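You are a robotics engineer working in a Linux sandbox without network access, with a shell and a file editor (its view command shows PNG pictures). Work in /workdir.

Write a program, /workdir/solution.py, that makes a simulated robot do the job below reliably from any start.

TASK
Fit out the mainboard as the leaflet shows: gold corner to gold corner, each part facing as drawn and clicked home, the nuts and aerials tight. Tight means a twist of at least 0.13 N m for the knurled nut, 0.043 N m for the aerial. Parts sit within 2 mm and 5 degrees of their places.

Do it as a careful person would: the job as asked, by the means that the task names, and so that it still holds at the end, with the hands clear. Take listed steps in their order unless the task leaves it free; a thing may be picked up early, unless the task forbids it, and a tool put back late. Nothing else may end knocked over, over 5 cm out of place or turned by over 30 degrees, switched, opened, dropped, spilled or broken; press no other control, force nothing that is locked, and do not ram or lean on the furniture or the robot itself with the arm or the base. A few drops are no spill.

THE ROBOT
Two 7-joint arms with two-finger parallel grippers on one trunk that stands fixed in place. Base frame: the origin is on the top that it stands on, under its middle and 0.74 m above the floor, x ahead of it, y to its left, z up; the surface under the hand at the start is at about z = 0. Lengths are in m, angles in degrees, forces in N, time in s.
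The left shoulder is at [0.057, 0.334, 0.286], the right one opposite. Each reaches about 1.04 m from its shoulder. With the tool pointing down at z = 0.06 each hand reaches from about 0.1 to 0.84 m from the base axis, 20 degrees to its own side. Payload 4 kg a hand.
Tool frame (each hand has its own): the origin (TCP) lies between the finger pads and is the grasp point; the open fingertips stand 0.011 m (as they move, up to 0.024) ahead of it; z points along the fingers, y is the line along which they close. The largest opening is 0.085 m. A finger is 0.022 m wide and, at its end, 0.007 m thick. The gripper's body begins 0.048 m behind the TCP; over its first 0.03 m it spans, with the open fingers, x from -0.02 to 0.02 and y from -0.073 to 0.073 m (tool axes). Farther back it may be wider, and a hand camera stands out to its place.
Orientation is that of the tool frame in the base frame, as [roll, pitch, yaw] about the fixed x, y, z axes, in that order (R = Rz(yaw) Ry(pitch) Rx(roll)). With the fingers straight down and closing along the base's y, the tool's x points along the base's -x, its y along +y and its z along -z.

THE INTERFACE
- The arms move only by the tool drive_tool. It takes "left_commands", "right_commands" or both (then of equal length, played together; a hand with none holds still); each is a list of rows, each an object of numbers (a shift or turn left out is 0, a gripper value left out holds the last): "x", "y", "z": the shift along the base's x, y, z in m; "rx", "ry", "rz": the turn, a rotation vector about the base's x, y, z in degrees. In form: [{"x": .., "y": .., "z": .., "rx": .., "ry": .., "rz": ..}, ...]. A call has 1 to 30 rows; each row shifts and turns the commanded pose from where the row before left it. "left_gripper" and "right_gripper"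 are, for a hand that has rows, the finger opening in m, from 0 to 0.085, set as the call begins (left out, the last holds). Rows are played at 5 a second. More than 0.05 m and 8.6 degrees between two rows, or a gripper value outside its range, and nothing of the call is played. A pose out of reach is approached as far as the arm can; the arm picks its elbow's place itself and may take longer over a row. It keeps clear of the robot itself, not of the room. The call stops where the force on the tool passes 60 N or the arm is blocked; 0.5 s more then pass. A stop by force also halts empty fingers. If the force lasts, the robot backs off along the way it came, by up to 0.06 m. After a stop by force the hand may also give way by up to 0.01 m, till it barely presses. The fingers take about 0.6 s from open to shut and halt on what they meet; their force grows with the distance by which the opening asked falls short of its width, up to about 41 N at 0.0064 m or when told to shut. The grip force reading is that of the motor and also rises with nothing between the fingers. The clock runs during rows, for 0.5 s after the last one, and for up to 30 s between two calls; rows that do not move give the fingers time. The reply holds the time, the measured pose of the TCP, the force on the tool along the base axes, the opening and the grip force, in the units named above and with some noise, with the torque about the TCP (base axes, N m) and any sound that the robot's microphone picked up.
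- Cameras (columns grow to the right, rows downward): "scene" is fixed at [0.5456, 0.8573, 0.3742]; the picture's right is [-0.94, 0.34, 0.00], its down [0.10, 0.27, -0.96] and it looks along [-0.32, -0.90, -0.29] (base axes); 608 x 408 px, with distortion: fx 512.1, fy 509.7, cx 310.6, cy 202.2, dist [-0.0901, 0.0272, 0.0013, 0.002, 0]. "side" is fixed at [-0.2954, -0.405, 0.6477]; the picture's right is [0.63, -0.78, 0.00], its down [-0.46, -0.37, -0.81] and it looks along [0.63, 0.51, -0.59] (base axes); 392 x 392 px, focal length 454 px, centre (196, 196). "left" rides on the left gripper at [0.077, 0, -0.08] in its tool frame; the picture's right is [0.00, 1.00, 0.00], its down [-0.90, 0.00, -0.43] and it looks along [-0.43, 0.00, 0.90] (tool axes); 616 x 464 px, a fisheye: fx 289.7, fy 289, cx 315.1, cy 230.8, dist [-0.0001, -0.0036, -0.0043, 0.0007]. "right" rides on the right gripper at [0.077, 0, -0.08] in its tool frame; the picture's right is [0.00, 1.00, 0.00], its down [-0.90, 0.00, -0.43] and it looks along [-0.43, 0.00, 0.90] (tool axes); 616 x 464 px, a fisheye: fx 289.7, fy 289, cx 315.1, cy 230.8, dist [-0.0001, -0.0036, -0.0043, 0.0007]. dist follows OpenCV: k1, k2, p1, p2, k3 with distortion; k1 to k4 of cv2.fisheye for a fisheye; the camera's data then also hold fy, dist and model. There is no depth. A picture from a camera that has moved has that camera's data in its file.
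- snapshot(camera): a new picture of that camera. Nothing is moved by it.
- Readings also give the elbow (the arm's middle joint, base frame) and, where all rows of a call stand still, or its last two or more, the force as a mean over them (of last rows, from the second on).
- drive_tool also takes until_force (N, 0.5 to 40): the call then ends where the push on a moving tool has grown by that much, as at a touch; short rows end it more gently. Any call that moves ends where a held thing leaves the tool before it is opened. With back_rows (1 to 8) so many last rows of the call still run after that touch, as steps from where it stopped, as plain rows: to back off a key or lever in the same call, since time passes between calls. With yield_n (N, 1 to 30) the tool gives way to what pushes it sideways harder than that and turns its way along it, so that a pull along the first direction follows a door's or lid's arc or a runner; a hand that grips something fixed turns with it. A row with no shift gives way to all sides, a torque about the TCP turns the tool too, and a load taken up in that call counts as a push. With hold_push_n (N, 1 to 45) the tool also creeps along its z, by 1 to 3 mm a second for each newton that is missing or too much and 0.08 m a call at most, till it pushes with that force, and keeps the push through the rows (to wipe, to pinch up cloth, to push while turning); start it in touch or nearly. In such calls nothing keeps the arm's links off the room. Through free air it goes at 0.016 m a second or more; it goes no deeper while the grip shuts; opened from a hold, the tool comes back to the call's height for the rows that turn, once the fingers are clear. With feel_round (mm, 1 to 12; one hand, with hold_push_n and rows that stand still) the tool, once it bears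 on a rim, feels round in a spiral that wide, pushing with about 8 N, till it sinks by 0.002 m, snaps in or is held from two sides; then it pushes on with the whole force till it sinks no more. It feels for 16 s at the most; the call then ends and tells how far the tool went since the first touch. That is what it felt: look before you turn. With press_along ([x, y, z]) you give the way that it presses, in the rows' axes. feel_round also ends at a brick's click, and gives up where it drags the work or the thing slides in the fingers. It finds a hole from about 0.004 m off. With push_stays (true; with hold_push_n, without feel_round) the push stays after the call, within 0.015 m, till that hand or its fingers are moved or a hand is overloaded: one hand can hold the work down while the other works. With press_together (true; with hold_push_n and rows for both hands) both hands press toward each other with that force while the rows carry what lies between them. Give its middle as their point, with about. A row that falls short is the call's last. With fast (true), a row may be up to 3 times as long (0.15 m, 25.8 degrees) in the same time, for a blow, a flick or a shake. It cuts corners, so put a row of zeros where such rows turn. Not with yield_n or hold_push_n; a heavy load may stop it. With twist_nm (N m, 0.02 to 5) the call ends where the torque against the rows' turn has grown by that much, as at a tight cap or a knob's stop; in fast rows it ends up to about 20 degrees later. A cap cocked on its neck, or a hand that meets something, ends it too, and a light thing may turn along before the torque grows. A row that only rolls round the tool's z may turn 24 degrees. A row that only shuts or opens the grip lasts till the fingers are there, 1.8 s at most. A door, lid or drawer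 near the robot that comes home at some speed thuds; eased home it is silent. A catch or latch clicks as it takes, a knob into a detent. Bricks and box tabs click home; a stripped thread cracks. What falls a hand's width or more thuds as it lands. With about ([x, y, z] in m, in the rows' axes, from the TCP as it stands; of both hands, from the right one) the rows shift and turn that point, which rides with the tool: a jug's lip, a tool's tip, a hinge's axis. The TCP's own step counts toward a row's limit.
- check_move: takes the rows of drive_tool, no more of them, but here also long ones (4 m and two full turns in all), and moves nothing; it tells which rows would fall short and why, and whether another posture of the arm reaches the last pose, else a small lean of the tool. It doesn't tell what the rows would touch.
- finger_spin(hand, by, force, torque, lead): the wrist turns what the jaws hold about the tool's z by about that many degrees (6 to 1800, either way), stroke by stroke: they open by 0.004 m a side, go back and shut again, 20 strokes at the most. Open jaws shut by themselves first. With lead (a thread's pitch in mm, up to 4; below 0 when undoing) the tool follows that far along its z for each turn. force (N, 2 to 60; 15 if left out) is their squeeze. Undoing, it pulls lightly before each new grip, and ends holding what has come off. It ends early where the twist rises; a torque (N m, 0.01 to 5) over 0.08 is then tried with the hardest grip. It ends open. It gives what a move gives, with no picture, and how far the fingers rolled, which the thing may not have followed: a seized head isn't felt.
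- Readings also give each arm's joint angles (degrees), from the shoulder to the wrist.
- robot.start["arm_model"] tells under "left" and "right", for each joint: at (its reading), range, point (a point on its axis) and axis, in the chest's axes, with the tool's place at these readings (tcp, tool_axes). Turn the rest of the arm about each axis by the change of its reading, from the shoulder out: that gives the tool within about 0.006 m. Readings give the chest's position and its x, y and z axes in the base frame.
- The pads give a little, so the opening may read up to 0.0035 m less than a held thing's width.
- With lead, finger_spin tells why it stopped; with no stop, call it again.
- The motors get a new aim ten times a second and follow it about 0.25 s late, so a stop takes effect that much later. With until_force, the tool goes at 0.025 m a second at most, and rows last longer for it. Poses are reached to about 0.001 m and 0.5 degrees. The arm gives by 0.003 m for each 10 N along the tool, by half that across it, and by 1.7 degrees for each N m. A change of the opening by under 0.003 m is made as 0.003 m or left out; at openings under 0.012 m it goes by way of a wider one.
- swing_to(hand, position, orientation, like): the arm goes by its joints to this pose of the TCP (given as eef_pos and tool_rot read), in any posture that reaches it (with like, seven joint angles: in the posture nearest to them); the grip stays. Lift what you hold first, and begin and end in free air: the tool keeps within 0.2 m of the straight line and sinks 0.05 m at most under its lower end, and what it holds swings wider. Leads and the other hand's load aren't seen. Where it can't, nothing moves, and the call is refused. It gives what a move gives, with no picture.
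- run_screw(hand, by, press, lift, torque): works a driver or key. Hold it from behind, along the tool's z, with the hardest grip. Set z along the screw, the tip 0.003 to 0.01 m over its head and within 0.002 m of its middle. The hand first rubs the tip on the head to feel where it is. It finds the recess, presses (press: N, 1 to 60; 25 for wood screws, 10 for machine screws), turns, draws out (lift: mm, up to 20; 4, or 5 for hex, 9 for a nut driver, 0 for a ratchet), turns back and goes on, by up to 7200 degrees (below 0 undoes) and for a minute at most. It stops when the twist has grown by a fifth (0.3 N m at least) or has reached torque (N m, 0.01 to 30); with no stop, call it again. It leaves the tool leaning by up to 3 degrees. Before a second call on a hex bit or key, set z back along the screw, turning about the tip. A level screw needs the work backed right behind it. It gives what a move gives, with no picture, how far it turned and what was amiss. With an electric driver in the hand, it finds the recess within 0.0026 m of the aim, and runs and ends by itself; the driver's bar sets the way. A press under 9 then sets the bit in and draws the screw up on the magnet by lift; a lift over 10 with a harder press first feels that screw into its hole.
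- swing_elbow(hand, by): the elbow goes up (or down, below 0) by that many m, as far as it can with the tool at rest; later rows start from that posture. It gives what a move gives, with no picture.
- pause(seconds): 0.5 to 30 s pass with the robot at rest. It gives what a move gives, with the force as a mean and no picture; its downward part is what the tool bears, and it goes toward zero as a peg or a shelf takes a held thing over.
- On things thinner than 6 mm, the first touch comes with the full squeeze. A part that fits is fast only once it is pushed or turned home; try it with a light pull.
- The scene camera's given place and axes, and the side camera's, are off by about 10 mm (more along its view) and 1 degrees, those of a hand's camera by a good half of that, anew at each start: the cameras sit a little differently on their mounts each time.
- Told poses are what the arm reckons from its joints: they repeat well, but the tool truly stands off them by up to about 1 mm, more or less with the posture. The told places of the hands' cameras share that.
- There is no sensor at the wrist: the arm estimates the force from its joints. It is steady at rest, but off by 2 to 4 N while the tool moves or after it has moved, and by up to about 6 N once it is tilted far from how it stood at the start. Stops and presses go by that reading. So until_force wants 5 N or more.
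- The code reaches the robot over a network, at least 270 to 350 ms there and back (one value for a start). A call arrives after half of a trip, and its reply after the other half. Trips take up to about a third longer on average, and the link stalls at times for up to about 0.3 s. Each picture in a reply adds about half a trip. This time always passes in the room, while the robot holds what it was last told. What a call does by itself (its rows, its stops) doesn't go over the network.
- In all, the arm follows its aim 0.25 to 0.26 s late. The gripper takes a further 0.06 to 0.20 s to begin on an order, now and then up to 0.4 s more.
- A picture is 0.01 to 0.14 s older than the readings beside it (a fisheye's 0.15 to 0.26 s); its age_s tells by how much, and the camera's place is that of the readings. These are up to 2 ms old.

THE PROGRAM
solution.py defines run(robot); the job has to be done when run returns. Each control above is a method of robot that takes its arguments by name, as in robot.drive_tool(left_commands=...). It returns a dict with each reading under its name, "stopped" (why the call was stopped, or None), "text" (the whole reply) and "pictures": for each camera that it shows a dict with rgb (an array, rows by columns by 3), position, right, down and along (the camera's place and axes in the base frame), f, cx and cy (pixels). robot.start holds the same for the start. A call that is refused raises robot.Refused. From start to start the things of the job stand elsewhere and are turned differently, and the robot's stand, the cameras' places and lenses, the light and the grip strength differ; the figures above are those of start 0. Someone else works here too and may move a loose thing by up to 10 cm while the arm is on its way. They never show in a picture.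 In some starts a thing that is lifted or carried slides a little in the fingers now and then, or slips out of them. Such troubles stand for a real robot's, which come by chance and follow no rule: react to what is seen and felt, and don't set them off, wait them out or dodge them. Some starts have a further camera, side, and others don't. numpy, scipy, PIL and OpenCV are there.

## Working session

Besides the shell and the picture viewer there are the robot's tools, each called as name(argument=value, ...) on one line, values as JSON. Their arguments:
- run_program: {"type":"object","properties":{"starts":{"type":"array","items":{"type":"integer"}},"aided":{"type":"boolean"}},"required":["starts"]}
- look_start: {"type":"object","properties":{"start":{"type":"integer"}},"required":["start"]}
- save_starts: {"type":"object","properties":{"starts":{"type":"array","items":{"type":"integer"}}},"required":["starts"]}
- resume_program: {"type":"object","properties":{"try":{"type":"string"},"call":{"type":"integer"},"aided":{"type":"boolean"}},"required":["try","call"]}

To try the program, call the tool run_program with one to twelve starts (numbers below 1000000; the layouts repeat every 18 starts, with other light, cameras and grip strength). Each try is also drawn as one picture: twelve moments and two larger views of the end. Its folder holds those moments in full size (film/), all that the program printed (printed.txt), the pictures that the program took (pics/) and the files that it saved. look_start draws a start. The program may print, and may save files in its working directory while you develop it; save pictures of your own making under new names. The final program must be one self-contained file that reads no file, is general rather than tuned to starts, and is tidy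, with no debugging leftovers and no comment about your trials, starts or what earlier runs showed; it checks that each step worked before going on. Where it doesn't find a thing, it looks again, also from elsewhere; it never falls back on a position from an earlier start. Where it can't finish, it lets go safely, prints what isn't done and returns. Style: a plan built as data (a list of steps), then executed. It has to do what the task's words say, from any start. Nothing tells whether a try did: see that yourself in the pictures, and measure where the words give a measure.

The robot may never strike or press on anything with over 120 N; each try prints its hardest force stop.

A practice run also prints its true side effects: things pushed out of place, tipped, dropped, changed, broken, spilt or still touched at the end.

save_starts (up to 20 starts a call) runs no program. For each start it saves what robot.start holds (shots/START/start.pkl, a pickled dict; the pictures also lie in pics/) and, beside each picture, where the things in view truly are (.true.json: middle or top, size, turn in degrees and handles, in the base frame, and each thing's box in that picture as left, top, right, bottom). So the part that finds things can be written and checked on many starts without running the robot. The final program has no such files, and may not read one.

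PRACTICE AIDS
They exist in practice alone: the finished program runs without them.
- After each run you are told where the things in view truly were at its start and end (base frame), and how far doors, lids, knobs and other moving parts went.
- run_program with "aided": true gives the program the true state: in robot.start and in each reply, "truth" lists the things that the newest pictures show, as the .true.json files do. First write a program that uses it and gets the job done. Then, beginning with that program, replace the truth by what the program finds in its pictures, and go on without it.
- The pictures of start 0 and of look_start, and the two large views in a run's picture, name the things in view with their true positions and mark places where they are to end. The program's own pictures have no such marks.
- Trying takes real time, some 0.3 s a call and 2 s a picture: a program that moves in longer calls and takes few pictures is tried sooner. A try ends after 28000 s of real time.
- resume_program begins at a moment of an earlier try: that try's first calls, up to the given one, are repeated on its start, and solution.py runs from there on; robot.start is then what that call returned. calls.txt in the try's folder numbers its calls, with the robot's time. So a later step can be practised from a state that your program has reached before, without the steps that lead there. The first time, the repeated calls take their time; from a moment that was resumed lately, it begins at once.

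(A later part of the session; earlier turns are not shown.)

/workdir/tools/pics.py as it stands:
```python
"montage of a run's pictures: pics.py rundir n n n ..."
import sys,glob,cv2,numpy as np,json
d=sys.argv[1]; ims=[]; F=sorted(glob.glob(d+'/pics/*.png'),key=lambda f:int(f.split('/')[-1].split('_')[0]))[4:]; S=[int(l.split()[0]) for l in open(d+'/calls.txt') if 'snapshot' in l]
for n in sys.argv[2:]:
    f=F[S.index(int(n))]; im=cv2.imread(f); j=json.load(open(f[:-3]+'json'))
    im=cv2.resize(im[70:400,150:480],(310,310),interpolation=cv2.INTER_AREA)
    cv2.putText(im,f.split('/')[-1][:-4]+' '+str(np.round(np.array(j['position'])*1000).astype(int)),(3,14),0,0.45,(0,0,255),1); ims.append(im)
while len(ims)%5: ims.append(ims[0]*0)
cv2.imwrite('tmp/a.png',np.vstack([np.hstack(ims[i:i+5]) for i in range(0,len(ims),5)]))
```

```bash
cd /workdir && python3 tools/chk.py <<'EOF'
235: stand middle [0.254, -0.07, 0.021], turned 19.0 degrees; processor middle [0.19, -0.076, 0.025], turned 19.0 degrees; heat sink middle [0.19, -0.076, 0.047], turned -161.0 degrees; memory module middle [0.25, -0.059, 0.037], turned 19.0 degrees; memory module middle [0.274, -0.051, 0.037], turned 19.0 degrees; graphics card middle [0.229, -0.162, 0.054], turned 19.0 degrees; power module middle [0.302, -0.017, 0.039], turned 19.0 degrees; solid-state drive middle [0.345, 0.003, 0.06], turned 19.0 degrees; boot stick middle [0.376, -0.087, 0.043], turned 18.0 degrees; small fan middle [0.19, -0.076, 0.067], turned 19.0 degrees; knurled nut middle [0.209, -0.13, 0.047], turned 118.0 degrees; aerial middle [0.126, -0.049, 0.069], turned -134.0 degrees; knurled nut middle [0.172, -0.02, 0.047], turned 117.0 degrees; aerial middle [0.15, -0.119, 0.069], turned 14.0 degrees
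236: stand middle [0.307, 0.048, 0.021], turned -94.0 degrees; processor middle [0.328, 0.108, 0.025], turned -95.0 degrees; heat sink middle [0.327, 0.108, 0.047], turned -94.0 degrees; memory module middle [0.319, 0.047, 0.037], turned -94.0 degrees; memory module middle [0.317, 0.022, 0.037], turned -94.0 degrees; graphics card middle [0.232, 0.107, 0.054], turned -95.0 degrees; power module middle [0.337, -0.018, 0.039], turned -95.0 degrees; solid-state drive middle [0.338, -0.065, 0.06], turned -94.0 degrees; boot stick middle [0.244, -0.058, 0.043], turned -94.0 degrees; small fan middle [0.327, 0.108, 0.067], turned 175.0 degrees; knurled nut middle [0.27, 0.113, 0.047], turned -20.0 degrees; aerial middle [0.377, 0.157, 0.069], turned -172.0 degrees; knurled nut middle [0.385, 0.104, 0.047], turned -82.0 degrees; aerial middle [0.304, 0.162, 0.069], turned 51.0 degrees
237: stand middle [0.303, -0.059, 0.021], turned -91.0 degrees; processor middle [0.319, 0.003, 0.025], turned -91.0 degrees; heat sink middle [0.32, 0.003, 0.047], turned 90.0 degrees; memory module middle [0.315, -0.059, 0.037], turned -91.0 degrees; memory module middle [0.314, -0.084, 0.037], turned -91.0 degrees; graphics card middle [0.225, -0.005, 0.054], turned -91.0 degrees; power module middle [0.337, -0.123, 0.039], turned -90.0 degrees; solid-state drive middle [0.341, -0.17, 0.06], turned -91.0 degrees; boot stick middle [0.246, -0.168, 0.043], turned -92.0 degrees; small fan middle [0.32, 0.003, 0.067], turned 0.0 degrees; knurled nut middle [0.262, 0.003, 0.047], turned 90.0 degrees; aerial middle [0.292, 0.055, 0.069], turned 36.0 degrees; knurled nut middle [0.378, 0.002, 0.047], turned -62.0 degrees; aerial middle [0.366, 0.054, 0.069], turned -114.0 degrees
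238: stand middle [0.275, -0.004, 0.021], turned -91.0 degrees; processor middle [0.292, 0.058, 0.025], turned -91.0 degrees; heat sink middle [0.293, 0.057, 0.047], turned -91.0 degrees; memory module middle [0.286, -0.004, 0.037], turned -91.0 degrees; memory module middle [0.286, -0.029, 0.037], turned -92.0 degrees; graphics card middle [0.197, 0.051, 0.054], turned -91.0 degrees; power module middle [0.308, -0.068, 0.039], turned -91.0 degrees; solid-state drive middle [0.312, -0.115, 0.06], turned -91.0 degrees; boot stick middle [0.217, -0.112, 0.043], turned -92.0 degrees; small fan middle [0.293, 0.057, 0.067], turned -2.0 degrees; knurled nut middle [0.234, 0.059, 0.047], turned -32.0 degrees; aerial middle [0.339, 0.109, 0.069], turned 123.0 degrees; knurled nut middle [0.35, 0.056, 0.047], turned 86.0 degrees; aerial middle [0.265, 0.11, 0.069], turned -82.0 degrees
239: stand middle [0.185, -0.008, 0.021], turned -102.0 degrees; processor middle [0.214, 0.05, 0.025], turned -102.0 degrees; heat sink middle [0.213, 0.049, 0.047], turned -102.0 degrees; memory module middle [0.197, -0.01, 0.037], turned -102.0 degrees; memory module middle [0.191, -0.035, 0.037], turned -102.0 degrees; graphics card middle [0.119, 0.061, 0.054], turned -102.0 degrees; power module middle [0.206, -0.077, 0.039], turned -102.0 degrees; solid-state drive middle [0.201, -0.124, 0.06], turned -102.0 degrees; boot stick middle [0.108, -0.104, 0.043], turned -101.0 degrees; small fan middle [0.213, 0.049, 0.067], turned -102.0 degrees; knurled nut middle [0.27, 0.037, 0.047], turned -60.0 degrees; aerial middle [0.197, 0.106, 0.069], turned 20.0 degrees; knurled nut middle [0.157, 0.062, 0.047], turned -62.0 degrees; aerial middle [0.269, 0.091, 0.069], turned 81.0 degrees
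240: stand middle [0.329, 0.125, 0.021], turned -88.0 degrees; processor middle [0.344, 0.187, 0.025], turned -88.0 degrees; heat sink middle [0.344, 0.186, 0.047], turned 91.0 degrees; memory module middle [0.341, 0.125, 0.037], turned -88.0 degrees; memory module middle [0.342, 0.1, 0.037], turned -89.0 degrees; graphics card middle [0.249, 0.176, 0.054], turned -88.0 degrees; power module middle [0.366, 0.063, 0.039], turned -88.0 degrees; solid-state drive middle [0.372, 0.016, 0.06], turned -88.0 degrees; boot stick middle [0.277, 0.013, 0.043], turned -88.0 degrees; small fan middle [0.344, 0.186, 0.067], turned 1.0 degrees; knurled nut middle [0.402, 0.189, 0.047], turned 7.0 degrees; aerial middle [0.314, 0.238, 0.069], turned -170.0 degrees; knurled nut middle [0.286, 0.186, 0.047], turned 6.0 degrees; aerial middle [0.388, 0.24, 0.069], turned -163.0 degrees
EOF
cat runs/051_start237/printed.txt; head -5 runs/051_start237/calls.txt; grep -n finger_spin runs/051_start237/calls.txt | head -9; ls runs/051_start237; ls runs/051_start237/pics | sed -n 1,8p
```

```text
235 13 parts; worst 1.0 mm small fan ; worst turn 1.0
236 13 parts; worst 0.9 mm small fan ; worst turn 1.0
237 13 parts; worst 0.9 mm processor ; worst turn 1.0
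238 13 parts; worst 1.0 mm memory module ; worst turn 1.0
239 13 parts; worst 0.8 mm processor ; worst turn 1.0
240 13 parts; worst 1.5 mm small fan ; worst turn 1.0
knurled nut: the left hand is 53 mm and 74 degrees from where it should be
knurled nut: it cannot be taken there with this grip
power module: the fingers did not get it
All parts are fitted.
1 7.7 s swing_to
2 9.1 s drive_tool
3 17.0 s swing_to
4 17.4 s check_move
5 19.0 s drive_tool
388:388 865.8 s finger_spin
389:389 936.4 s finger_spin
390:390 974.1 s finger_spin
391:391 985.5 s finger_spin
502:502 1294.9 s finger_spin
503:503 1365.2 s finger_spin
504:504 1402.8 s finger_spin
505:505 1414.2 s finger_spin
865:865 2094.1 s finger_spin
calls.txt
film
film.png
pics
printed.txt
solution.py
000_left.json
000_left.png
000_right.json
000_right.png
000_scene.json
000_scene.png
000_side.json
000_side.png
```

```bash
cd /workdir && awk '$1>=225 && $1<=392 {printf "%s:%s(%d) ", $1, substr($4,1,5), $2}' runs/051_start237/calls.txt | sed 's/[0-9]*:pause([0-9]*) //g; s/:drive/d/g; s/:check/c/g; s/:swing/SW/g; s/:snaps/LOOK/g'
```

```text
225d(482) 226SW(490) 227c(490) 228d(492) 230LOOK(493) 231d(500) 232SW(507) 233SW(514) 234c(514) 235d(516) 237LOOK(518) 238d(520) 239SW(528) 240c(529) 241d(530) 243LOOK(532) 244d(539) 245SW(546) 246c(546) 247d(549) 249LOOK(550) 250d(552) 251SW(563) 252c(563) 253d(565) 255LOOK(566) 256d(569) 257SW(572) 258d(574) 259c(574) 260d(576) 262LOOK(578) 263d(579) 264d(582) 265d(583) 266d(584) 267d(585) 268d(586) 269d(588) 270d(590) 271c(590) 272c(591) 273d(596) 275LOOK(598) 276d(599) 277d(600) 279LOOK(602) 280d(603) 281d(605) 282d(606) 283d(607) 284d(609) 285d(610) 286d(612) 288LOOK(614) 289d(617) 290SW(620) 291SW(626) 292d(627) 293c(627) 294d(630) 296LOOK(631) 297d(633) 298d(634) 299d(635) 300d(637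) 301d(639) 302d(640) 303d(641) 304d(643) 305d(645) 306d(647) 307c(647) 308c(647) 309d(653) 311LOOK(655) 312d(656) 313d(657) 314d(659) 315d(660) 317LOOK(662) 318d(663) 319d(664) 320d(665) 321d(667) 322d(669) 323d(671) 324d(672) 326LOOK(674) 327d(689) 328SW(693) 329SW(699) 330d(700) 331c(700) 332d(703) 334LOOK(704) 335d(706) 336d(707) 337d(709) 338d(710) 339d(712) 340d(713) 341d(714) 342d(716) 343c(718) 344c(719) 345d(726) 346d(729) 347SW(738) 348d(739) 349c(740) 350c(740) 351d(742) 352d(743) 354LOOK(744) 356LOOK(746) 357d(748) 358d(749) 359d(750) 360d(752) 361d(754) 362d(755) 363d(756) 364d(757) 365d(759) 366d(760) 367d(761) 368d(764) 369d(766) 370SW(769) 371c(770) 372c(770) 373d(777) 374d(778) 376LOOK(780) 377d(782) 378d(783) 379d(784) 380d(785) 382LOOK(787) 383d(788) 384d(789) 385d(791) 386d(792) 387d(794) 388:finge(865) 389:finge(936) 390:finge(974) 391:finge(985) 392d(986) 
```

run_program(starts=[241,242,243,244,245,246])

```text
start 241: the program ran to its end; ended at 2095 s after 807 calls; force stops 0; side effects: none; picture: runs/052_start241/film.png
truly, at the start (base frame, m): mainboard test stand middle [0.235, -0.003, 0.021], turned -172.0 degrees; processor middle [0.468, -0.031, 0.021], turned -90.0 degrees; heat sink middle [0.403, -0.195, 0.019], turned -66.0 degrees; memory module middle [0.293, 0.224, 0.023], turned -90.0 degrees; memory module middle [0.293, 0.266, 0.023], turned -90.0 degrees; graphics card middle [0.462, 0.073, 0.04], turned -90.0 degrees; power module middle [0.15, 0.206, 0.005], turned -106.0 degrees; solid-state drive middle [0.273, 0.31, 0.056], turned -90.0 degrees; boot stick middle [0.359, 0.308, 0.027], turned -90.0 degrees; small fan middle [0.483, -0.095, 0.008], turned -84.0 degrees; knurled nut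 middle [0.07, -0.191, 0.01], turned 47.0 degrees; aerial middle [0.443, 0.27, 0.041], turned -90.0 degrees; knurled nut middle [0.289, -0.162, 0.01], turned -42.0 degrees; aerial middle [0.418, 0.314, 0.041], turned -90.0 degrees; mainboard leaflet middle [0.622, 0.04, 0.133], turned -90.0 degrees; timer knob middle [0.298, 0.427, 0.007], turned -90.0 degrees
truly, at the end (base frame, m): mainboard test stand middle [0.234, -0.003, 0.021], turned -172.0 degrees; processor middle [0.298, -0.01, 0.025], turned -172.0 degrees; heat sink middle [0.298, -0.011, 0.047], turned 8.0 degrees; memory module middle [0.236, -0.015, 0.037], turned -172.0 degrees; memory module middle [0.211, -0.019, 0.037], turned -172.0 degrees; graphics card middle [0.276, 0.082, 0.054], turned -172.0 degrees; power module middle [0.177, -0.047, 0.039], turned -172.0 degrees; solid-state drive middle [0.131, -0.059, 0.06], turned -172.0 degrees; boot stick middle [0.118, 0.035, 0.043], turned -172.0 degrees; small fan middle [0.298, -0.011, 0.067], turned -82.0 degrees; knurled nut middle [0.306, -0.068, 0.047], turned 139.0 degrees; aerial middle [0.356, -0.049, 0.069], turned -131.0 degrees; knurled nut middle [0.29, 0.047, 0.047], turned 136.0 degrees; aerial middle [0.345, 0.024, 0.069], turned 13.0 degrees; transformer middle [0.363, 0.587, 0.019], turned -90.0 degrees; air filter middle [0.298, 0.54, 0.01], turned -90.0 degrees
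All parts are fitted.

start 242: the program ran to its end; ended at 2913 s after 1200 calls; force stops 0; side effects: none; picture: runs/052_start242/film.png
truly, at the start (base frame, m): mainboard test stand middle [0.317, -0.003, 0.021], turned -93.0 degrees; processor middle [0.468, -0.081, 0.021], turned -90.0 degrees; heat sink middle [0.391, -0.252, 0.019], turned -5.0 degrees; memory module middle [0.293, 0.174, 0.023], turned -90.0 degrees; memory module middle [0.293, 0.216, 0.023], turned -90.0 degrees; graphics card middle [0.462, 0.023, 0.04], turned -90.0 degrees; power module middle [0.411, 0.343, 0.005], turned 158.0 degrees; solid-state drive middle [0.273, 0.26, 0.056], turned -90.0 degrees; boot stick middle [0.359, 0.258, 0.027], turned -90.0 degrees; small fan middle [0.121, -0.05, 0.008], turned -122.0 degrees; knurled nut middle [0.297, -0.18, 0.01], turned 60.0 degrees; aerial middle [0.443, 0.22, 0.041], turned -90.0 degrees; knurled nut middle [0.117, -0.172, 0.01], turned -152.0 degrees; aerial middle [0.418, 0.264, 0.041], turned -90.0 degrees; display module middle [0.426, 0.43, 0.007], turned -90.0 degrees; small pump middle [0.363, 0.435, 0.018], turned -90.0 degrees
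truly, at the end (base frame, m): mainboard test stand middle [0.316, -0.003, 0.021], turned -93.0 degrees; processor middle [0.335, 0.059, 0.025], turned -93.0 degrees; heat sink middle [0.335, 0.059, 0.047], turned -93.0 degrees; memory module middle [0.328, -0.003, 0.037], turned -93.0 degrees; memory module middle [0.327, -0.028, 0.037], turned -93.0 degrees; graphics card middle [0.24, 0.054, 0.054], turned -93.0 degrees; power module middle [0.348, -0.067, 0.039], turned 87.0 degrees; solid-state drive middle [0.351, -0.114, 0.06], turned -93.0 degrees; boot stick middle [0.256, -0.11, 0.043], turned -92.0 degrees; small fan middle [0.335, 0.059, 0.067], turned 178.0 degrees; knurled nut middle [0.277, 0.061, 0.047], turned 28.0 degrees; aerial middle [0.383, 0.108, 0.069], turned 37.0 degrees; knurled nut middle [0.393, 0.056, 0.047], turned -51.0 degrees; aerial middle [0.309, 0.112, 0.069], turned -45.0 degrees; transformer middle [0.363, 0.537, 0.019], turned -90.0 degrees; relay middle [0.298, 0.547, 0.01], turned -90.0 degrees
knurled nut: stopped in row 16 (left hand): the held thing left the tool
knurled nut: stopped in row 19 (left hand): the held thing left the tool
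knurled nut: stopped in row 5 (right hand): the held thing left the tool
knurled nut: stopped in row 6 (left hand): the held thing left the tool
power module: stopped in row 6 (right hand): the held thing left the tool
All parts are fitted.

start 243: the program ran to its end; ended at 2413 s after 965 calls; force stops 0; side effects: none; picture: runs/052_start243/film.png
truly, at the start (base frame, m): mainboard test stand middle [0.26, 0.009, 0.021], turned 163.0 degrees; processor middle [0.468, -0.031, 0.021], turned -90.0 degrees; heat sink middle [0.057, -0.152, 0.019], turned -177.0 degrees; memory module middle [0.293, 0.224, 0.023], turned -90.0 degrees; memory module middle [0.293, 0.266, 0.023], turned -90.0 degrees; graphics card middle [0.462, 0.073, 0.04], turned -90.0 degrees; power module middle [0.385, 0.37, 0.005], turned -50.0 degrees; solid-state drive middle [0.273, 0.31, 0.056], turned -90.0 degrees; boot stick middle [0.359, 0.308, 0.027], turned -90.0 degrees; small fan middle [0.379, -0.183, 0.008], turned 172.0 degrees; knurled nut middle [0.309, -0.189, 0.01], turned -122.0 degrees; aerial middle [0.443, 0.27, 0.041], turned -90.0 degrees; knurled nut middle [0.482, -0.127, 0.01], turned -101.0 degrees; aerial middle [0.418, 0.314, 0.041], turned -90.0 degrees; mainboard leaflet middle [0.62, 0.075, 0.133], turned -90.0 degrees; torn diaphragm middle [0.328, -0.308, 0.007], turned -90.0 degrees
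truly, at the end (base frame, m): mainboard test stand middle [0.26, 0.009, 0.021], turned 163.0 degrees; processor middle [0.315, -0.024, 0.025], turned 163.0 degrees; heat sink middle [0.315, -0.025, 0.047], turned 163.0 degrees; memory module middle [0.257, -0.002, 0.037], turned 163.0 degrees; memory module middle [0.233, 0.005, 0.037], turned 163.0 degrees; graphics card middle [0.334, 0.069, 0.054], turned 164.0 degrees; power module middle [0.19, -0.006, 0.039], turned 163.0 degrees; solid-state drive middle [0.143, 0.003, 0.06], turned 163.0 degrees; boot stick middle [0.171, 0.094, 0.043], turned 163.0 degrees; small fan middle [0.315, -0.025, 0.067], turned 163.0 degrees; knurled nut middle [0.298, -0.08, 0.047], turned -138.0 degrees; aerial middle [0.373, -0.012, 0.069], turned -96.0 degrees; knurled nut middle [0.332, 0.031, 0.047], turned -16.0 degrees; aerial middle [0.351, -0.083, 0.069], turned 63.0 degrees; transformer middle [0.363, 0.587, 0.019], turned -90.0 degrees; air filter middle [0.298, 0.54, 0.01], turned -90.0 degrees
knurled nut: stopped in row 5 (left hand): the held thing left the tool
aerial: stopped in row 17 (left hand): the held thing left the tool
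All parts are fitted.

start 244: the program ran to its end; ended at 3541 s after 1473 calls; force stops 0; side effects: none; picture: runs/052_start244/film.png
truly, at the start (base frame, m): mainboard test stand middle [0.229, -0.055, 0.021], turned -112.0 degrees; processor middle [0.468, -0.131, 0.021], turned -90.0 degrees; heat sink middle [0.224, -0.288, 0.019], turned -120.0 degrees; memory module middle [0.293, 0.124, 0.023], turned -90.0 degrees; memory module middle [0.293, 0.166, 0.023], turned -90.0 degrees; graphics card middle [0.462, -0.027, 0.04], turned -90.0 degrees; power module middle [0.138, 0.202, 0.005], turned -13.0 degrees; solid-state drive middle [0.273, 0.21, 0.056], turned -90.0 degrees; boot stick middle [0.359, 0.208, 0.027], turned -90.0 degrees; small fan middle [0.443, -0.256, 0.008], turned 128.0 degrees; knurled nut middle [0.35, -0.351, 0.01], turned -139.0 degrees; aerial middle [0.443, 0.17, 0.041], turned -90.0 degrees; knurled nut middle [0.354, -0.264, 0.01], turned -163.0 degrees; aerial middle [0.418, 0.214, 0.041], turned -90.0 degrees; mainboard leaflet middle [0.614, -0.058, 0.133], turned -89.0 degrees; torn diaphragm middle [0.328, -0.408, 0.007], turned -90.0 degrees
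truly, at the end (base frame, m): mainboard test stand middle [0.229, -0.054, 0.021], turned -111.0 degrees; processor middle [0.266, -0.002, 0.025], turned -111.0 degrees; heat sink middle [0.267, -0.002, 0.047], turned -112.0 degrees; memory module middle [0.24, -0.059, 0.037], turned -111.0 degrees; memory module middle [0.231, -0.082, 0.037], turned -112.0 degrees; graphics card middle [0.175, 0.024, 0.054], turned -112.0 degrees; power module middle [0.238, -0.126, 0.039], turned 68.0 degrees; solid-state drive middle [0.226, -0.171, 0.06], turned -111.0 degrees; boot stick middle [0.137, -0.137, 0.043], turned -111.0 degrees; small fan middle [0.267, -0.002, 0.067], turned 159.0 degrees; knurled nut middle [0.32, -0.024, 0.047], turned 110.0 degrees; aerial middle [0.328, 0.029, 0.069], turned -101.0 degrees; knurled nut middle [0.212, 0.019, 0.047], turned -74.0 degrees; aerial middle [0.259, 0.056, 0.069], turned -164.0 degrees; transformer middle [0.363, 0.487, 0.019], turned -90.0 degrees; relay middle [0.298, 0.497, 0.01], turned -90.0 degrees
processor: stopped in row 18 (right hand): the held thing left the tool
processor: the fingers did not get it
memory module: stopped in row 5 (right hand): the held thing left the tool
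memory module: the fingers did not get it
power module: stopped in row 5 (right hand): the held thing left the tool
aerial: stopped in row 6 (left hand): the held thing left the tool
All parts are fitted.

start 245: the program ran to its end; ended at 2161 s after 821 calls; force stops 0; side effects: none; picture: runs/052_start245/film.png
truly, at the start (base frame, m): mainboard test stand middle [0.236, 0.08, 0.021], turned -169.0 degrees; processor middle [0.468, -0.031, 0.021], turned -90.0 degrees; heat sink middle [0.327, -0.13, 0.019], turned 18.0 degrees; memory module middle [0.293, 0.224, 0.023], turned -90.0 degrees; memory module middle [0.293, 0.266, 0.023], turned -90.0 degrees; graphics card middle [0.462, 0.073, 0.04], turned -90.0 degrees; power module middle [0.289, 0.355, 0.005], turned -52.0 degrees; solid-state drive middle [0.273, 0.31, 0.056], turned -90.0 degrees; boot stick middle [0.359, 0.308, 0.027], turned -90.0 degrees; small fan middle [0.438, -0.176, 0.008], turned 60.0 degrees; knurled nut middle [0.244, -0.127, 0.01], turned 90.0 degrees; aerial middle [0.443, 0.27, 0.041], turned -90.0 degrees; knurled nut middle [0.227, -0.228, 0.01], turned 153.0 degrees; aerial middle [0.418, 0.314, 0.041], turned -90.0 degrees; mainboard leaflet middle [0.615, -0.054, 0.133], turned -90.0 degrees; timer knob middle [0.298, 0.427, 0.007], turned -90.0 degrees
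truly, at the end (base frame, m): mainboard test stand middle [0.236, 0.08, 0.021], turned -169.0 degrees; processor middle [0.3, 0.076, 0.025], turned -169.0 degrees; heat sink middle [0.299, 0.076, 0.047], turned -169.0 degrees; memory module middle [0.238, 0.068, 0.037], turned -169.0 degrees; memory module middle [0.214, 0.063, 0.037], turned -169.0 degrees; graphics card middle [0.273, 0.167, 0.054], turned -169.0 degrees; power module middle [0.181, 0.033, 0.04], turned -169.0 degrees; solid-state drive middle [0.136, 0.019, 0.06], turned -168.0 degrees; boot stick middle [0.118, 0.112, 0.043], turned -168.0 degrees; small fan middle [0.299, 0.076, 0.067], turned -168.0 degrees; knurled nut middle [0.289, 0.133, 0.047], turned 74.0 degrees; aerial middle [0.36, 0.041, 0.069], turned -26.0 degrees; knurled nut middle [0.311, 0.019, 0.047], turned -106.0 degrees; aerial middle [0.346, 0.113, 0.069], turned 68.0 degrees; transformer middle [0.363, 0.587, 0.019], turned -90.0 degrees; air filter middle [0.298, 0.54, 0.01], turned -90.0 degrees
All parts are fitted.

start 246: the program ran to its end; ended at 3627 s after 1388 calls; force stops 0; side effects: none; picture: runs/052_start246/film.png
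truly, at the start (base frame, m): mainboard test stand middle [0.274, -0.111, 0.021], turned -93.0 degrees; processor middle [0.418, -0.181, 0.021], turned -90.0 degrees; heat sink middle [0.294, -0.329, 0.019], turned -110.0 degrees; memory module middle [0.243, 0.074, 0.023], turned -90.0 degrees; memory module middle [0.243, 0.116, 0.023], turned -90.0 degrees; graphics card middle [0.412, -0.077, 0.04], turned -90.0 degrees; power module middle [0.216, 0.208, 0.005], turned -67.0 degrees; solid-state drive middle [0.223, 0.16, 0.056], turned -90.0 degrees; boot stick middle [0.309, 0.158, 0.027], turned -90.0 degrees; small fan middle [0.118, -0.044, 0.008], turned 42.0 degrees; knurled nut middle [0.04, -0.251, 0.01], turned 83.0 degrees; aerial middle [0.393, 0.12, 0.041], turned -90.0 degrees; knurled nut middle [0.088, -0.223, 0.01], turned 169.0 degrees; aerial middle [0.368, 0.164, 0.041], turned -90.0 degrees; mainboard leaflet middle [0.561, -0.107, 0.133], turned -90.0 degrees; torn diaphragm middle [0.278, -0.458, 0.007], turned -90.0 degrees
truly, at the end (base frame, m): mainboard test stand middle [0.274, -0.111, 0.021], turned -93.0 degrees; processor middle [0.293, -0.049, 0.025], turned -93.0 degrees; heat sink middle [0.292, -0.049, 0.047], turned -94.0 degrees; memory module middle [0.286, -0.111, 0.037], turned -93.0 degrees; memory module middle [0.284, -0.136, 0.037], turned -93.0 degrees; graphics card middle [0.198, -0.054, 0.054], turned -93.0 degrees; power module middle [0.306, -0.175, 0.039], turned -93.0 degrees; solid-state drive middle [0.308, -0.222, 0.06], turned -93.0 degrees; boot stick middle [0.213, -0.218, 0.043], turned 88.0 degrees; small fan middle [0.292, -0.049, 0.067], turned 87.0 degrees; knurled nut middle [0.351, -0.052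, 0.047], turned -104.0 degrees; aerial middle [0.341, 0.0, 0.069], turned 10.0 degrees; knurled nut middle [0.235, -0.047, 0.047], turned 58.0 degrees; aerial middle [0.267, 0.004, 0.069], turned 81.0 degrees; valve plate middle [0.288, -0.545, 0.01], turned -90.0 degrees; upper case middle [0.393, 0.635, 0.026], turned -90.0 degrees
processor: stopped in row 20 (right hand): the held thing left the tool
knurled nut: stopped in row 14 (left hand): the held thing left the tool
knurled nut: it does not get tight
knurled nut: it is no longer where it was
power module: stopped in row 5 (right hand): the held thing left the tool
boot stick: stopped in row 29 (left hand): the held thing left the tool
boot stick: stopped in row 5 (left hand): the held thing left the tool
All parts are fitted.
```

```bash
cd /workdir && python3 tools/chk.py <<'EOF'
241: stand middle [0.234, -0.003, 0.021], turned -172.0 degrees; processor middle [0.298, -0.01, 0.025], turned -172.0 degrees; heat sink middle [0.298, -0.011, 0.047], turned 8.0 degrees; memory module middle [0.236, -0.015, 0.037], turned -172.0 degrees; memory module middle [0.211, -0.019, 0.037], turned -172.0 degrees; graphics card middle [0.276, 0.082, 0.054], turned -172.0 degrees; power module middle [0.177, -0.047, 0.039], turned -172.0 degrees; solid-state drive middle [0.131, -0.059, 0.06], turned -172.0 degrees; boot stick middle [0.118, 0.035, 0.043], turned -172.0 degrees; small fan middle [0.298, -0.011, 0.067], turned -82.0 degrees; knurled nut middle [0.306, -0.068, 0.047], turned 139.0 degrees; aerial middle [0.356, -0.049, 0.069], turned -131.0 degrees; knurled nut middle [0.29, 0.047, 0.047], turned 136.0 degrees; aerial middle [0.345, 0.024, 0.069], turned 13.0 degrees
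242: stand middle [0.316, -0.003, 0.021], turned -93.0 degrees; processor middle [0.335, 0.059, 0.025], turned -93.0 degrees; heat sink middle [0.335, 0.059, 0.047], turned -93.0 degrees; memory module middle [0.328, -0.003, 0.037], turned -93.0 degrees; memory module middle [0.327, -0.028, 0.037], turned -93.0 degrees; graphics card middle [0.24, 0.054, 0.054], turned -93.0 degrees; power module middle [0.348, -0.067, 0.039], turned 87.0 degrees; solid-state drive middle [0.351, -0.114, 0.06], turned -93.0 degrees; boot stick middle [0.256, -0.11, 0.043], turned -92.0 degrees; small fan middle [0.335, 0.059, 0.067], turned 178.0 degrees; knurled nut middle [0.277, 0.061, 0.047], turned 28.0 degrees; aerial middle [0.383, 0.108, 0.069], turned 37.0 degrees; knurled nut middle [0.393, 0.056, 0.047], turned -51.0 degrees; aerial middle [0.309, 0.112, 0.069], turned -45.0 degrees
243: stand middle [0.26, 0.009, 0.021], turned 163.0 degrees; processor middle [0.315, -0.024, 0.025], turned 163.0 degrees; heat sink middle [0.315, -0.025, 0.047], turned 163.0 degrees; memory module middle [0.257, -0.002, 0.037], turned 163.0 degrees; memory module middle [0.233, 0.005, 0.037], turned 163.0 degrees; graphics card middle [0.334, 0.069, 0.054], turned 164.0 degrees; power module middle [0.19, -0.006, 0.039], turned 163.0 degrees; solid-state drive middle [0.143, 0.003, 0.06], turned 163.0 degrees; boot stick middle [0.171, 0.094, 0.043], turned 163.0 degrees; small fan middle [0.315, -0.025, 0.067], turned 163.0 degrees; knurled nut middle [0.298, -0.08, 0.047], turned -138.0 degrees; aerial middle [0.373, -0.012, 0.069], turned -96.0 degrees; knurled nut middle [0.332, 0.031, 0.047], turned -16.0 degrees; aerial middle [0.351, -0.083, 0.069], turned 63.0 degrees
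244: stand middle [0.229, -0.054, 0.021], turned -111.0 degrees; processor middle [0.266, -0.002, 0.025], turned -111.0 degrees; heat sink middle [0.267, -0.002, 0.047], turned -112.0 degrees; memory module middle [0.24, -0.059, 0.037], turned -111.0 degrees; memory module middle [0.231, -0.082, 0.037], turned -112.0 degrees; graphics card middle [0.175, 0.024, 0.054], turned -112.0 degrees; power module middle [0.238, -0.126, 0.039], turned 68.0 degrees; solid-state drive middle [0.226, -0.171, 0.06], turned -111.0 degrees; boot stick middle [0.137, -0.137, 0.043], turned -111.0 degrees; small fan middle [0.267, -0.002, 0.067], turned 159.0 degrees; knurled nut middle [0.32, -0.024, 0.047], turned 110.0 degrees; aerial middle [0.328, 0.029, 0.069], turned -101.0 degrees; knurled nut middle [0.212, 0.019, 0.047], turned -74.0 degrees; aerial middle [0.259, 0.056, 0.069], turned -164.0 degrees
245: stand middle [0.236, 0.08, 0.021], turned -169.0 degrees; processor middle [0.3, 0.076, 0.025], turned -169.0 degrees; heat sink middle [0.299, 0.076, 0.047], turned -169.0 degrees; memory module middle [0.238, 0.068, 0.037], turned -169.0 degrees; memory module middle [0.214, 0.063, 0.037], turned -169.0 degrees; graphics card middle [0.273, 0.167, 0.054], turned -169.0 degrees; power module middle [0.181, 0.033, 0.04], turned -169.0 degrees; solid-state drive middle [0.136, 0.019, 0.06], turned -168.0 degrees; boot stick middle [0.118, 0.112, 0.043], turned -168.0 degrees; small fan middle [0.299, 0.076, 0.067], turned -168.0 degrees; knurled nut middle [0.289, 0.133, 0.047], turned 74.0 degrees; aerial middle [0.36, 0.041, 0.069], turned -26.0 degrees; knurled nut middle [0.311, 0.019, 0.047], turned -106.0 degrees; aerial middle [0.346, 0.113, 0.069], turned 68.0 degrees
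246: stand middle [0.274, -0.111, 0.021], turned -93.0 degrees; processor middle [0.293, -0.049, 0.025], turned -93.0 degrees; heat sink middle [0.292, -0.049, 0.047], turned -94.0 degrees; memory module middle [0.286, -0.111, 0.037], turned -93.0 degrees; memory module middle [0.284, -0.136, 0.037], turned -93.0 degrees; graphics card middle [0.198, -0.054, 0.054], turned -93.0 degrees; power module middle [0.306, -0.175, 0.039], turned -93.0 degrees; solid-state drive middle [0.308, -0.222, 0.06], turned -93.0 degrees; boot stick middle [0.213, -0.218, 0.043], turned 88.0 degrees; small fan middle [0.292, -0.049, 0.067], turned 87.0 degrees; knurled nut middle [0.351, -0.052, 0.047], turned -104.0 degrees; aerial middle [0.341, 0.0, 0.069], turned 10.0 degrees; knurled nut middle [0.235, -0.047, 0.047], turned 58.0 degrees; aerial middle [0.267, 0.004, 0.069], turned 81.0 degrees
EOF
grep finger_spin runs/052_start246/calls.txt | tr '\n' ';'; echo; python3 - <<'EOF'
L=[l.split() for l in open('/workdir/runs/052_start246/calls.txt')]
f=[int(l[0]) for l in L if 'finger_spin' in l]
print([int(l[0]) for l in L if 'snapshot' in l and f[0]-25<int(l[0])<f[0]+330])
EOF
```

```text
241 13 parts; worst 1.3 mm boot stick ; worst turn 0.0
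242 13 parts; worst 0.9 mm graphics card ; worst turn 1.0
243 13 parts; worst 0.8 mm aerial ; worst turn 1.0
244 13 parts; worst 0.9 mm boot stick ; worst turn 1.0
245 13 parts; worst 1.2 mm graphics card ; worst turn 1.0
246 13 parts; worst 1.2 mm heat sink ; worst turn 1.0
545 1232.2 s finger_spin;656 1528.8 s finger_spin;657 1599.0 s finger_spin;658 1637.2 s finger_spin;659 1648.8 s finger_spin;787 2059.2 s finger_spin;788 2129.0 s finger_spin;789 2166.9 s finger_spin;790 2178.8 s finger_spin;1343 3422.1 s finger_spin;1344 3458.7 s finger_spin;1345 3470.1 s finger_spin;1379 3579.5 s finger_spin;1380 3603.6 s finger_spin;1381 3615.0 s finger_spin;
[535, 541, 554, 560, 568, 574, 581, 587, 592, 598, 605, 625, 627, 644, 650, 663, 670, 676, 683, 691, 697, 705, 712, 718, 725, 731, 739, 759, 761, 780, 783, 794, 801, 811, 817, 824, 831, 843, 849, 859, 866]
```

```bash
cd /workdir && sed -n '530,556p' runs/052_start246/calls.txt | tr '\n' ';'; python3 tools/pics.py runs/052_start246 535 541 554 560 568 574 587 592 598 605
```

```text
530 1185.8 s swing_to;531 1186.3 s check_move;532 1186.8 s check_move;533 1193.5 s drive_tool;534 1194.9 s pause;535 1195.3 s snapshot;536 1197.1 s drive_tool;537 1198.4 s drive_tool;538 1199.7 s drive_tool;539 1200.9 s drive_tool;540 1202.3 s pause;541 1202.7 s snapshot;542 1204.2 s drive_tool;543 1205.6 s drive_tool;544 1208.0 s drive_tool;545 1232.2 s finger_spin;546 1233.5 s drive_tool;547 1235.5 s drive_tool;548 1237.7 s drive_tool;549 1243.3 s swing_to;550 1244.8 s drive_tool;551 1245.2 s check_move;552 1247.1 s drive_tool;553 1248.5 s pause;554 1248.9 s snapshot;555 1250.8 s drive_tool;556 1257.9 s swing_to;
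```

View /workdir/tmp/a.png

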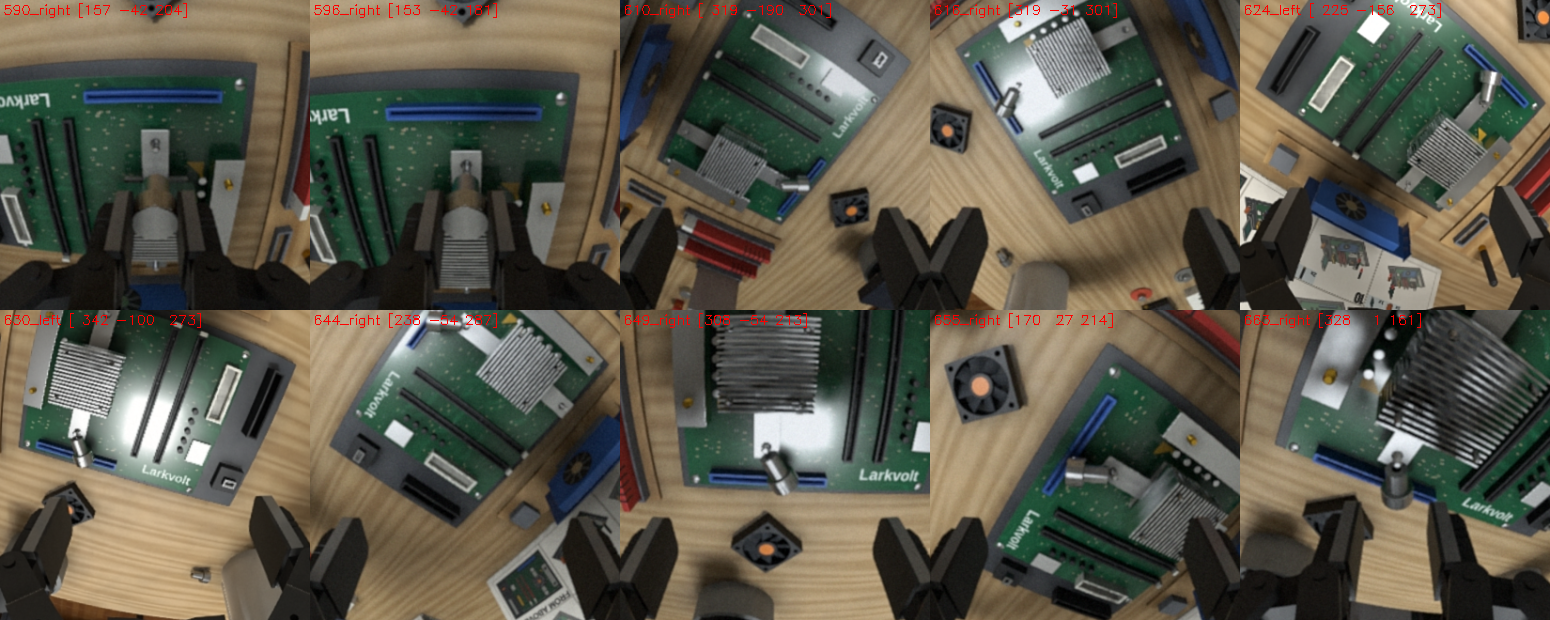

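```bash
cd /workdir && cat > solution.py <<'EOF'
import numpy as np
def show(r):
    print(r['clock'], r['right_eef_pos'], r['right_contact_force'], r['right_gripper_width'], r['stopped'])
def run(robot):
    show(robot.start)
    r = robot.snapshot(camera='right')
    for t in r.get('truth', []):
        if t['name'] in ('knurled nut', 'mainboard test stand', 'heat sink'): print(t)
    r = robot.drive_tool(right_commands=[{'x': 0.0}] * 5, hold_push_n=10, press_along=[0, 0, -1], feel_round=4)
    show(r); print([l for l in r['text'].split('\n') if not l.startswith(('left_', 'right_', 'chest', 'clock', 'truth'))])
    r = robot.snapshot(camera='right')
    for t in r.get('truth', []):
        if t['name'] in ('knurled nut', 'mainboard test stand', 'heat sink'): print(t)
EOF
```

```text
(no output)
```

resume_program(try="runs/052_start246", call=544, aided=true)

```text
start 246: the program ran to its end; ended at 1218 s after 3 calls; force stops 0; side effects: pc nut1 is still touched; picture: runs/053_start246/film.png
truly, at the start (base frame, m): mainboard test stand middle [0.274, -0.111, 0.021], turned -93.0 degrees; processor middle [0.418, -0.181, 0.021], turned -90.0 degrees; heat sink middle [0.294, -0.329, 0.019], turned -110.0 degrees; memory module middle [0.243, 0.074, 0.023], turned -90.0 degrees; memory module middle [0.243, 0.116, 0.023], turned -90.0 degrees; graphics card middle [0.412, -0.077, 0.04], turned -90.0 degrees; power module middle [0.216, 0.208, 0.005], turned -67.0 degrees; solid-state drive middle [0.223, 0.16, 0.056], turned -90.0 degrees; boot stick middle [0.309, 0.158, 0.027], turned -90.0 degrees; small fan middle [0.118, -0.044, 0.008], turned 42.0 degrees; knurled nut middle [0.04, -0.251, 0.01], turned 83.0 degrees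; aerial middle [0.393, 0.12, 0.041], turned -90.0 degrees; knurled nut middle [0.088, -0.223, 0.01], turned 169.0 degrees; aerial middle [0.368, 0.164, 0.041], turned -90.0 degrees; mainboard leaflet middle [0.561, -0.107, 0.133], turned -90.0 degrees; torn diaphragm middle [0.278, -0.458, 0.007], turned -90.0 degrees
truly, at the end (base frame, m): mainboard test stand middle [0.273, -0.111, 0.021], turned -93.0 degrees; processor middle [0.292, -0.05, 0.025], turned -93.0 degrees; heat sink middle [0.291, -0.05, 0.047], turned -92.0 degrees; memory module middle [0.243, 0.074, 0.023], turned -90.0 degrees; memory module middle [0.243, 0.116, 0.023], turned -90.0 degrees; graphics card middle [0.412, -0.077, 0.04], turned -90.0 degrees; power module middle [0.216, 0.208, 0.005], turned -67.0 degrees; solid-state drive middle [0.223, 0.16, 0.056], turned -90.0 degrees; boot stick middle [0.309, 0.158, 0.027], turned -90.0 degrees; small fan middle [0.118, -0.044, 0.008], turned 42.0 degrees; knurled nut middle [0.04, -0.251, 0.01], turned 83.0 degrees; aerial middle [0.393, 0.12, 0.041], turned -90.0 degrees; knurled nut middle [0.234, -0.048, 0.052], turned -108.0 degrees; aerial middle [0.368, 0.164, 0.041], turned -90.0 degrees; lid catch middle [0.186, 0.255, 0.009], turned -90.0 degrees; mainboard leaflet middle [0.561, -0.107, 0.133], turned -90.0 degrees
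1208.0 [0.231, -0.0472, 0.0852] [-0.6, -2.2, -1.1] 0.02 stopped in row 8 (right hand): the force on the tool changed by as much as was asked; the commanded pose now lies on the row's line, as far along as the tool got
{'name': 'mainboard test stand', 'centre': [0.274, -0.111, 0.021], 'size': [0.27, 0.19, 0.043], 'yaw': -93.0, 'tilt': 0, 'foot_top_z': [0.0, 0.043]}
{'name': 'heat sink', 'centre': [0.292, -0.05, 0.047], 'size': [0.054, 0.134, 0.038], 'yaw': -92.0, 'tilt': 0, 'foot_top_z': [0.028, 0.066]}
{'name': 'knurled nut', 'centre': [0.04, -0.251, 0.01], 'size': [0.02, 0.02, 0.028], 'yaw': 83.0, 'tilt': 90, 'foot_top_z': [0.0, 0.02]}
{'name': 'knurled nut', 'centre': [0.231, -0.047, 0.057], 'size': [0.02, 0.02, 0.028], 'yaw': -111.0, 'tilt': 4, 'foot_top_z': [0.042, 0.072]}
1216.8 [0.2336, -0.0479, 0.08] [0.2, -0.8, 0.8] 0.0196 stopped in row 5 (right hand): it sank and bears again, or is held from two sides; the commanded pose is now the measured one
["right joints allow a turn about the tool's z of: [350.0, -130.0]", 'the right tool went since the first touch: [0.0023, -0.0004, -0.0052]', 'stopped in row 5 (right hand): it sank and bears again, or is held from two sides; the commanded pose is now the measured one']
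{'name': 'mainboard test stand', 'centre': [0.273, -0.111, 0.021], 'size': [0.27, 0.19, 0.043], 'yaw': -93.0, 'tilt': 0, 'foot_top_z': [0.0, 0.043]}
{'name': 'heat sink', 'centre': [0.291, -0.05, 0.047], 'size': [0.054, 0.134, 0.038], 'yaw': -92.0, 'tilt': 0, 'foot_top_z': [0.028, 0.066]}
{'name': 'knurled nut', 'centre': [0.04, -0.251, 0.01], 'size': [0.02, 0.02, 0.028], 'yaw': 83.0, 'tilt': 90, 'foot_top_z': [0.0, 0.02]}
{'name': 'knurled nut', 'centre': [0.234, -0.048, 0.052], 'size': [0.02, 0.02, 0.028], 'yaw': -108.0, 'tilt': 0, 'foot_top_z': [0.038, 0.066]}
```

```bash
cd /workdir && cp final_051.py solution.py && cat runs/04*/log.txt runs/050*/log.txt | grep feel_round | sed 's/.*first touch: \[[^]]*\]//; s/.* w[0-9.]* //; s/in row [0-9]* ([a-z]* hand)//' | cut -c1-200 | sort | uniq -c | sort -rn | head -20; grep -h -B3 -A2 "feel_round" runs/050_start2*/log.txt runs/049_start22[567]/log.txt | grep "hold_push_n': 10" | cut -c1-330 | head
```

```text
     36 
     27 |stopped : it sank and bears again, or is held from two sides; the commanded pose is now the measured one
     22 |heard: snap|stopped : it sank and bears again, or is held from two sides; the commanded pose is now the measured one
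      9 |stops so far: 1, the hardest at 65 N
      5 |stops so far: 1, the hardest at 60 N|stopped : it sank and bears again, or is held from two sides; the commanded pose is now the measured one
    1286 drive r n5 {'hold_push_n': 10, 'press_along': [0, 0, -1], 'feel_round': 4} p[294.7 128.4  74.7] q[64 43  3 90 -3 48 41] Fz-1.3 w19.9 the right tool went since the first touch: [0.0059, -0.0043, -0.0098]|stopped in row 5 (right hand): it sank and bears again, or is held from two sides; the commanded pose is now the measu
    1315 drive r n5 {'hold_push_n': 10, 'press_along': [0, 0, -1], 'feel_round': 4} p[288.8 134.3  78.9] q[64 42  1 90 -2 47 39] Fz0.0 w19.6 the right tool went since the first touch: [0.0, -0.0003, -0.005]|stopped in row 5 (right hand): it sank and bears again, or is held from two sides; the commanded pose is now the measured o
    711 drive l n5 {'hold_push_n': 10, 'press_along': [0, 0, -1], 'feel_round': 4} p[333.6 101.7  63.3] q[ 23  32 -22 122  23  29  28] Fz1.8 w54.0 the left tool went since the first touch: [-0.0005, 0.0006, -0.0117]|stopped in row 5 (left hand): it sank and bears again, or is held from two sides; the commanded pose is now the me
    2530 drive l n5 {'hold_push_n': 10, 'press_along': [0, 0, -1], 'feel_round': 4} p[302.  153.7 105.5] q[ 50  19  18 131 -11  30 -22] Fz3.5 w12.0 the left tool went since the first touch: [-0.0014, 0.0016, -0.0057]|stopped in row 5 (left hand): it sank and bears again, or is held from two sides; the commanded pose is now the m
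    2708 drive l n5 {'hold_push_n': 10, 'press_along': [0, 0, -1], 'feel_round': 4} p[376.9 152.5 106.5] q[ -1  32 -43 118  33  42  89] Fz9.0 w11.7 the left tool went since the first touch: [0.0003, 0.0, -0.0004]
    6878 drive l n5 {'hold_push_n': 10, 'press_along': [0, 0, -1], 'feel_round': 4} p[315.3 209.3 105.1] q[ 19  18  -8 133   6  29 -34] Fz0.8 w11.5 the left tool went since the first touch: [0.0, 0.0, 0.0]|stopped in row 5 (left hand): it sank and bears again, or is held from two sides; the commanded pose is now the measured one
    1992 drive l n5 {'hold_push_n': 10, 'press_along': [0, 0, -1], 'feel_round': 4} p[260.3  55.7 105.6] q[ 53  22   0 123  -1  34  59] Fz3.2 w12.0 the left tool went since the first touch: [0.0013, 0.0012, -0.0057]|stopped in row 5 (left hand): it sank and bears again, or is held from two sides; the commanded pose is now the me
    892 drive l n5 {'hold_push_n': 10, 'press_along': [0, 0, -1], 'feel_round': 4} p[288.2 133.4  82.4] q[ 58  23  22 132 -20  27  30] Fz-3.1 w19.6 the left tool went since the first touch: [-0.0003, 0.0004, -0.0001]|stopped in row 5 (left hand): it sank and bears again, or is held from two sides; the commanded pose is now the m
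    1420 drive l n5 {'hold_push_n': 10, 'press_along': [0, 0, -1], 'feel_round': 4} p[311.   18.4  78.7] q[ 56  32   6 113  -5  36  63] Fz-3.2 w19.9 the left tool went since the first touch: [0.0004, -0.0012, -0.0051]|stopped in row 5 (left hand): it sank and bears again, or is held from two sides; the commanded pose is now the 
```

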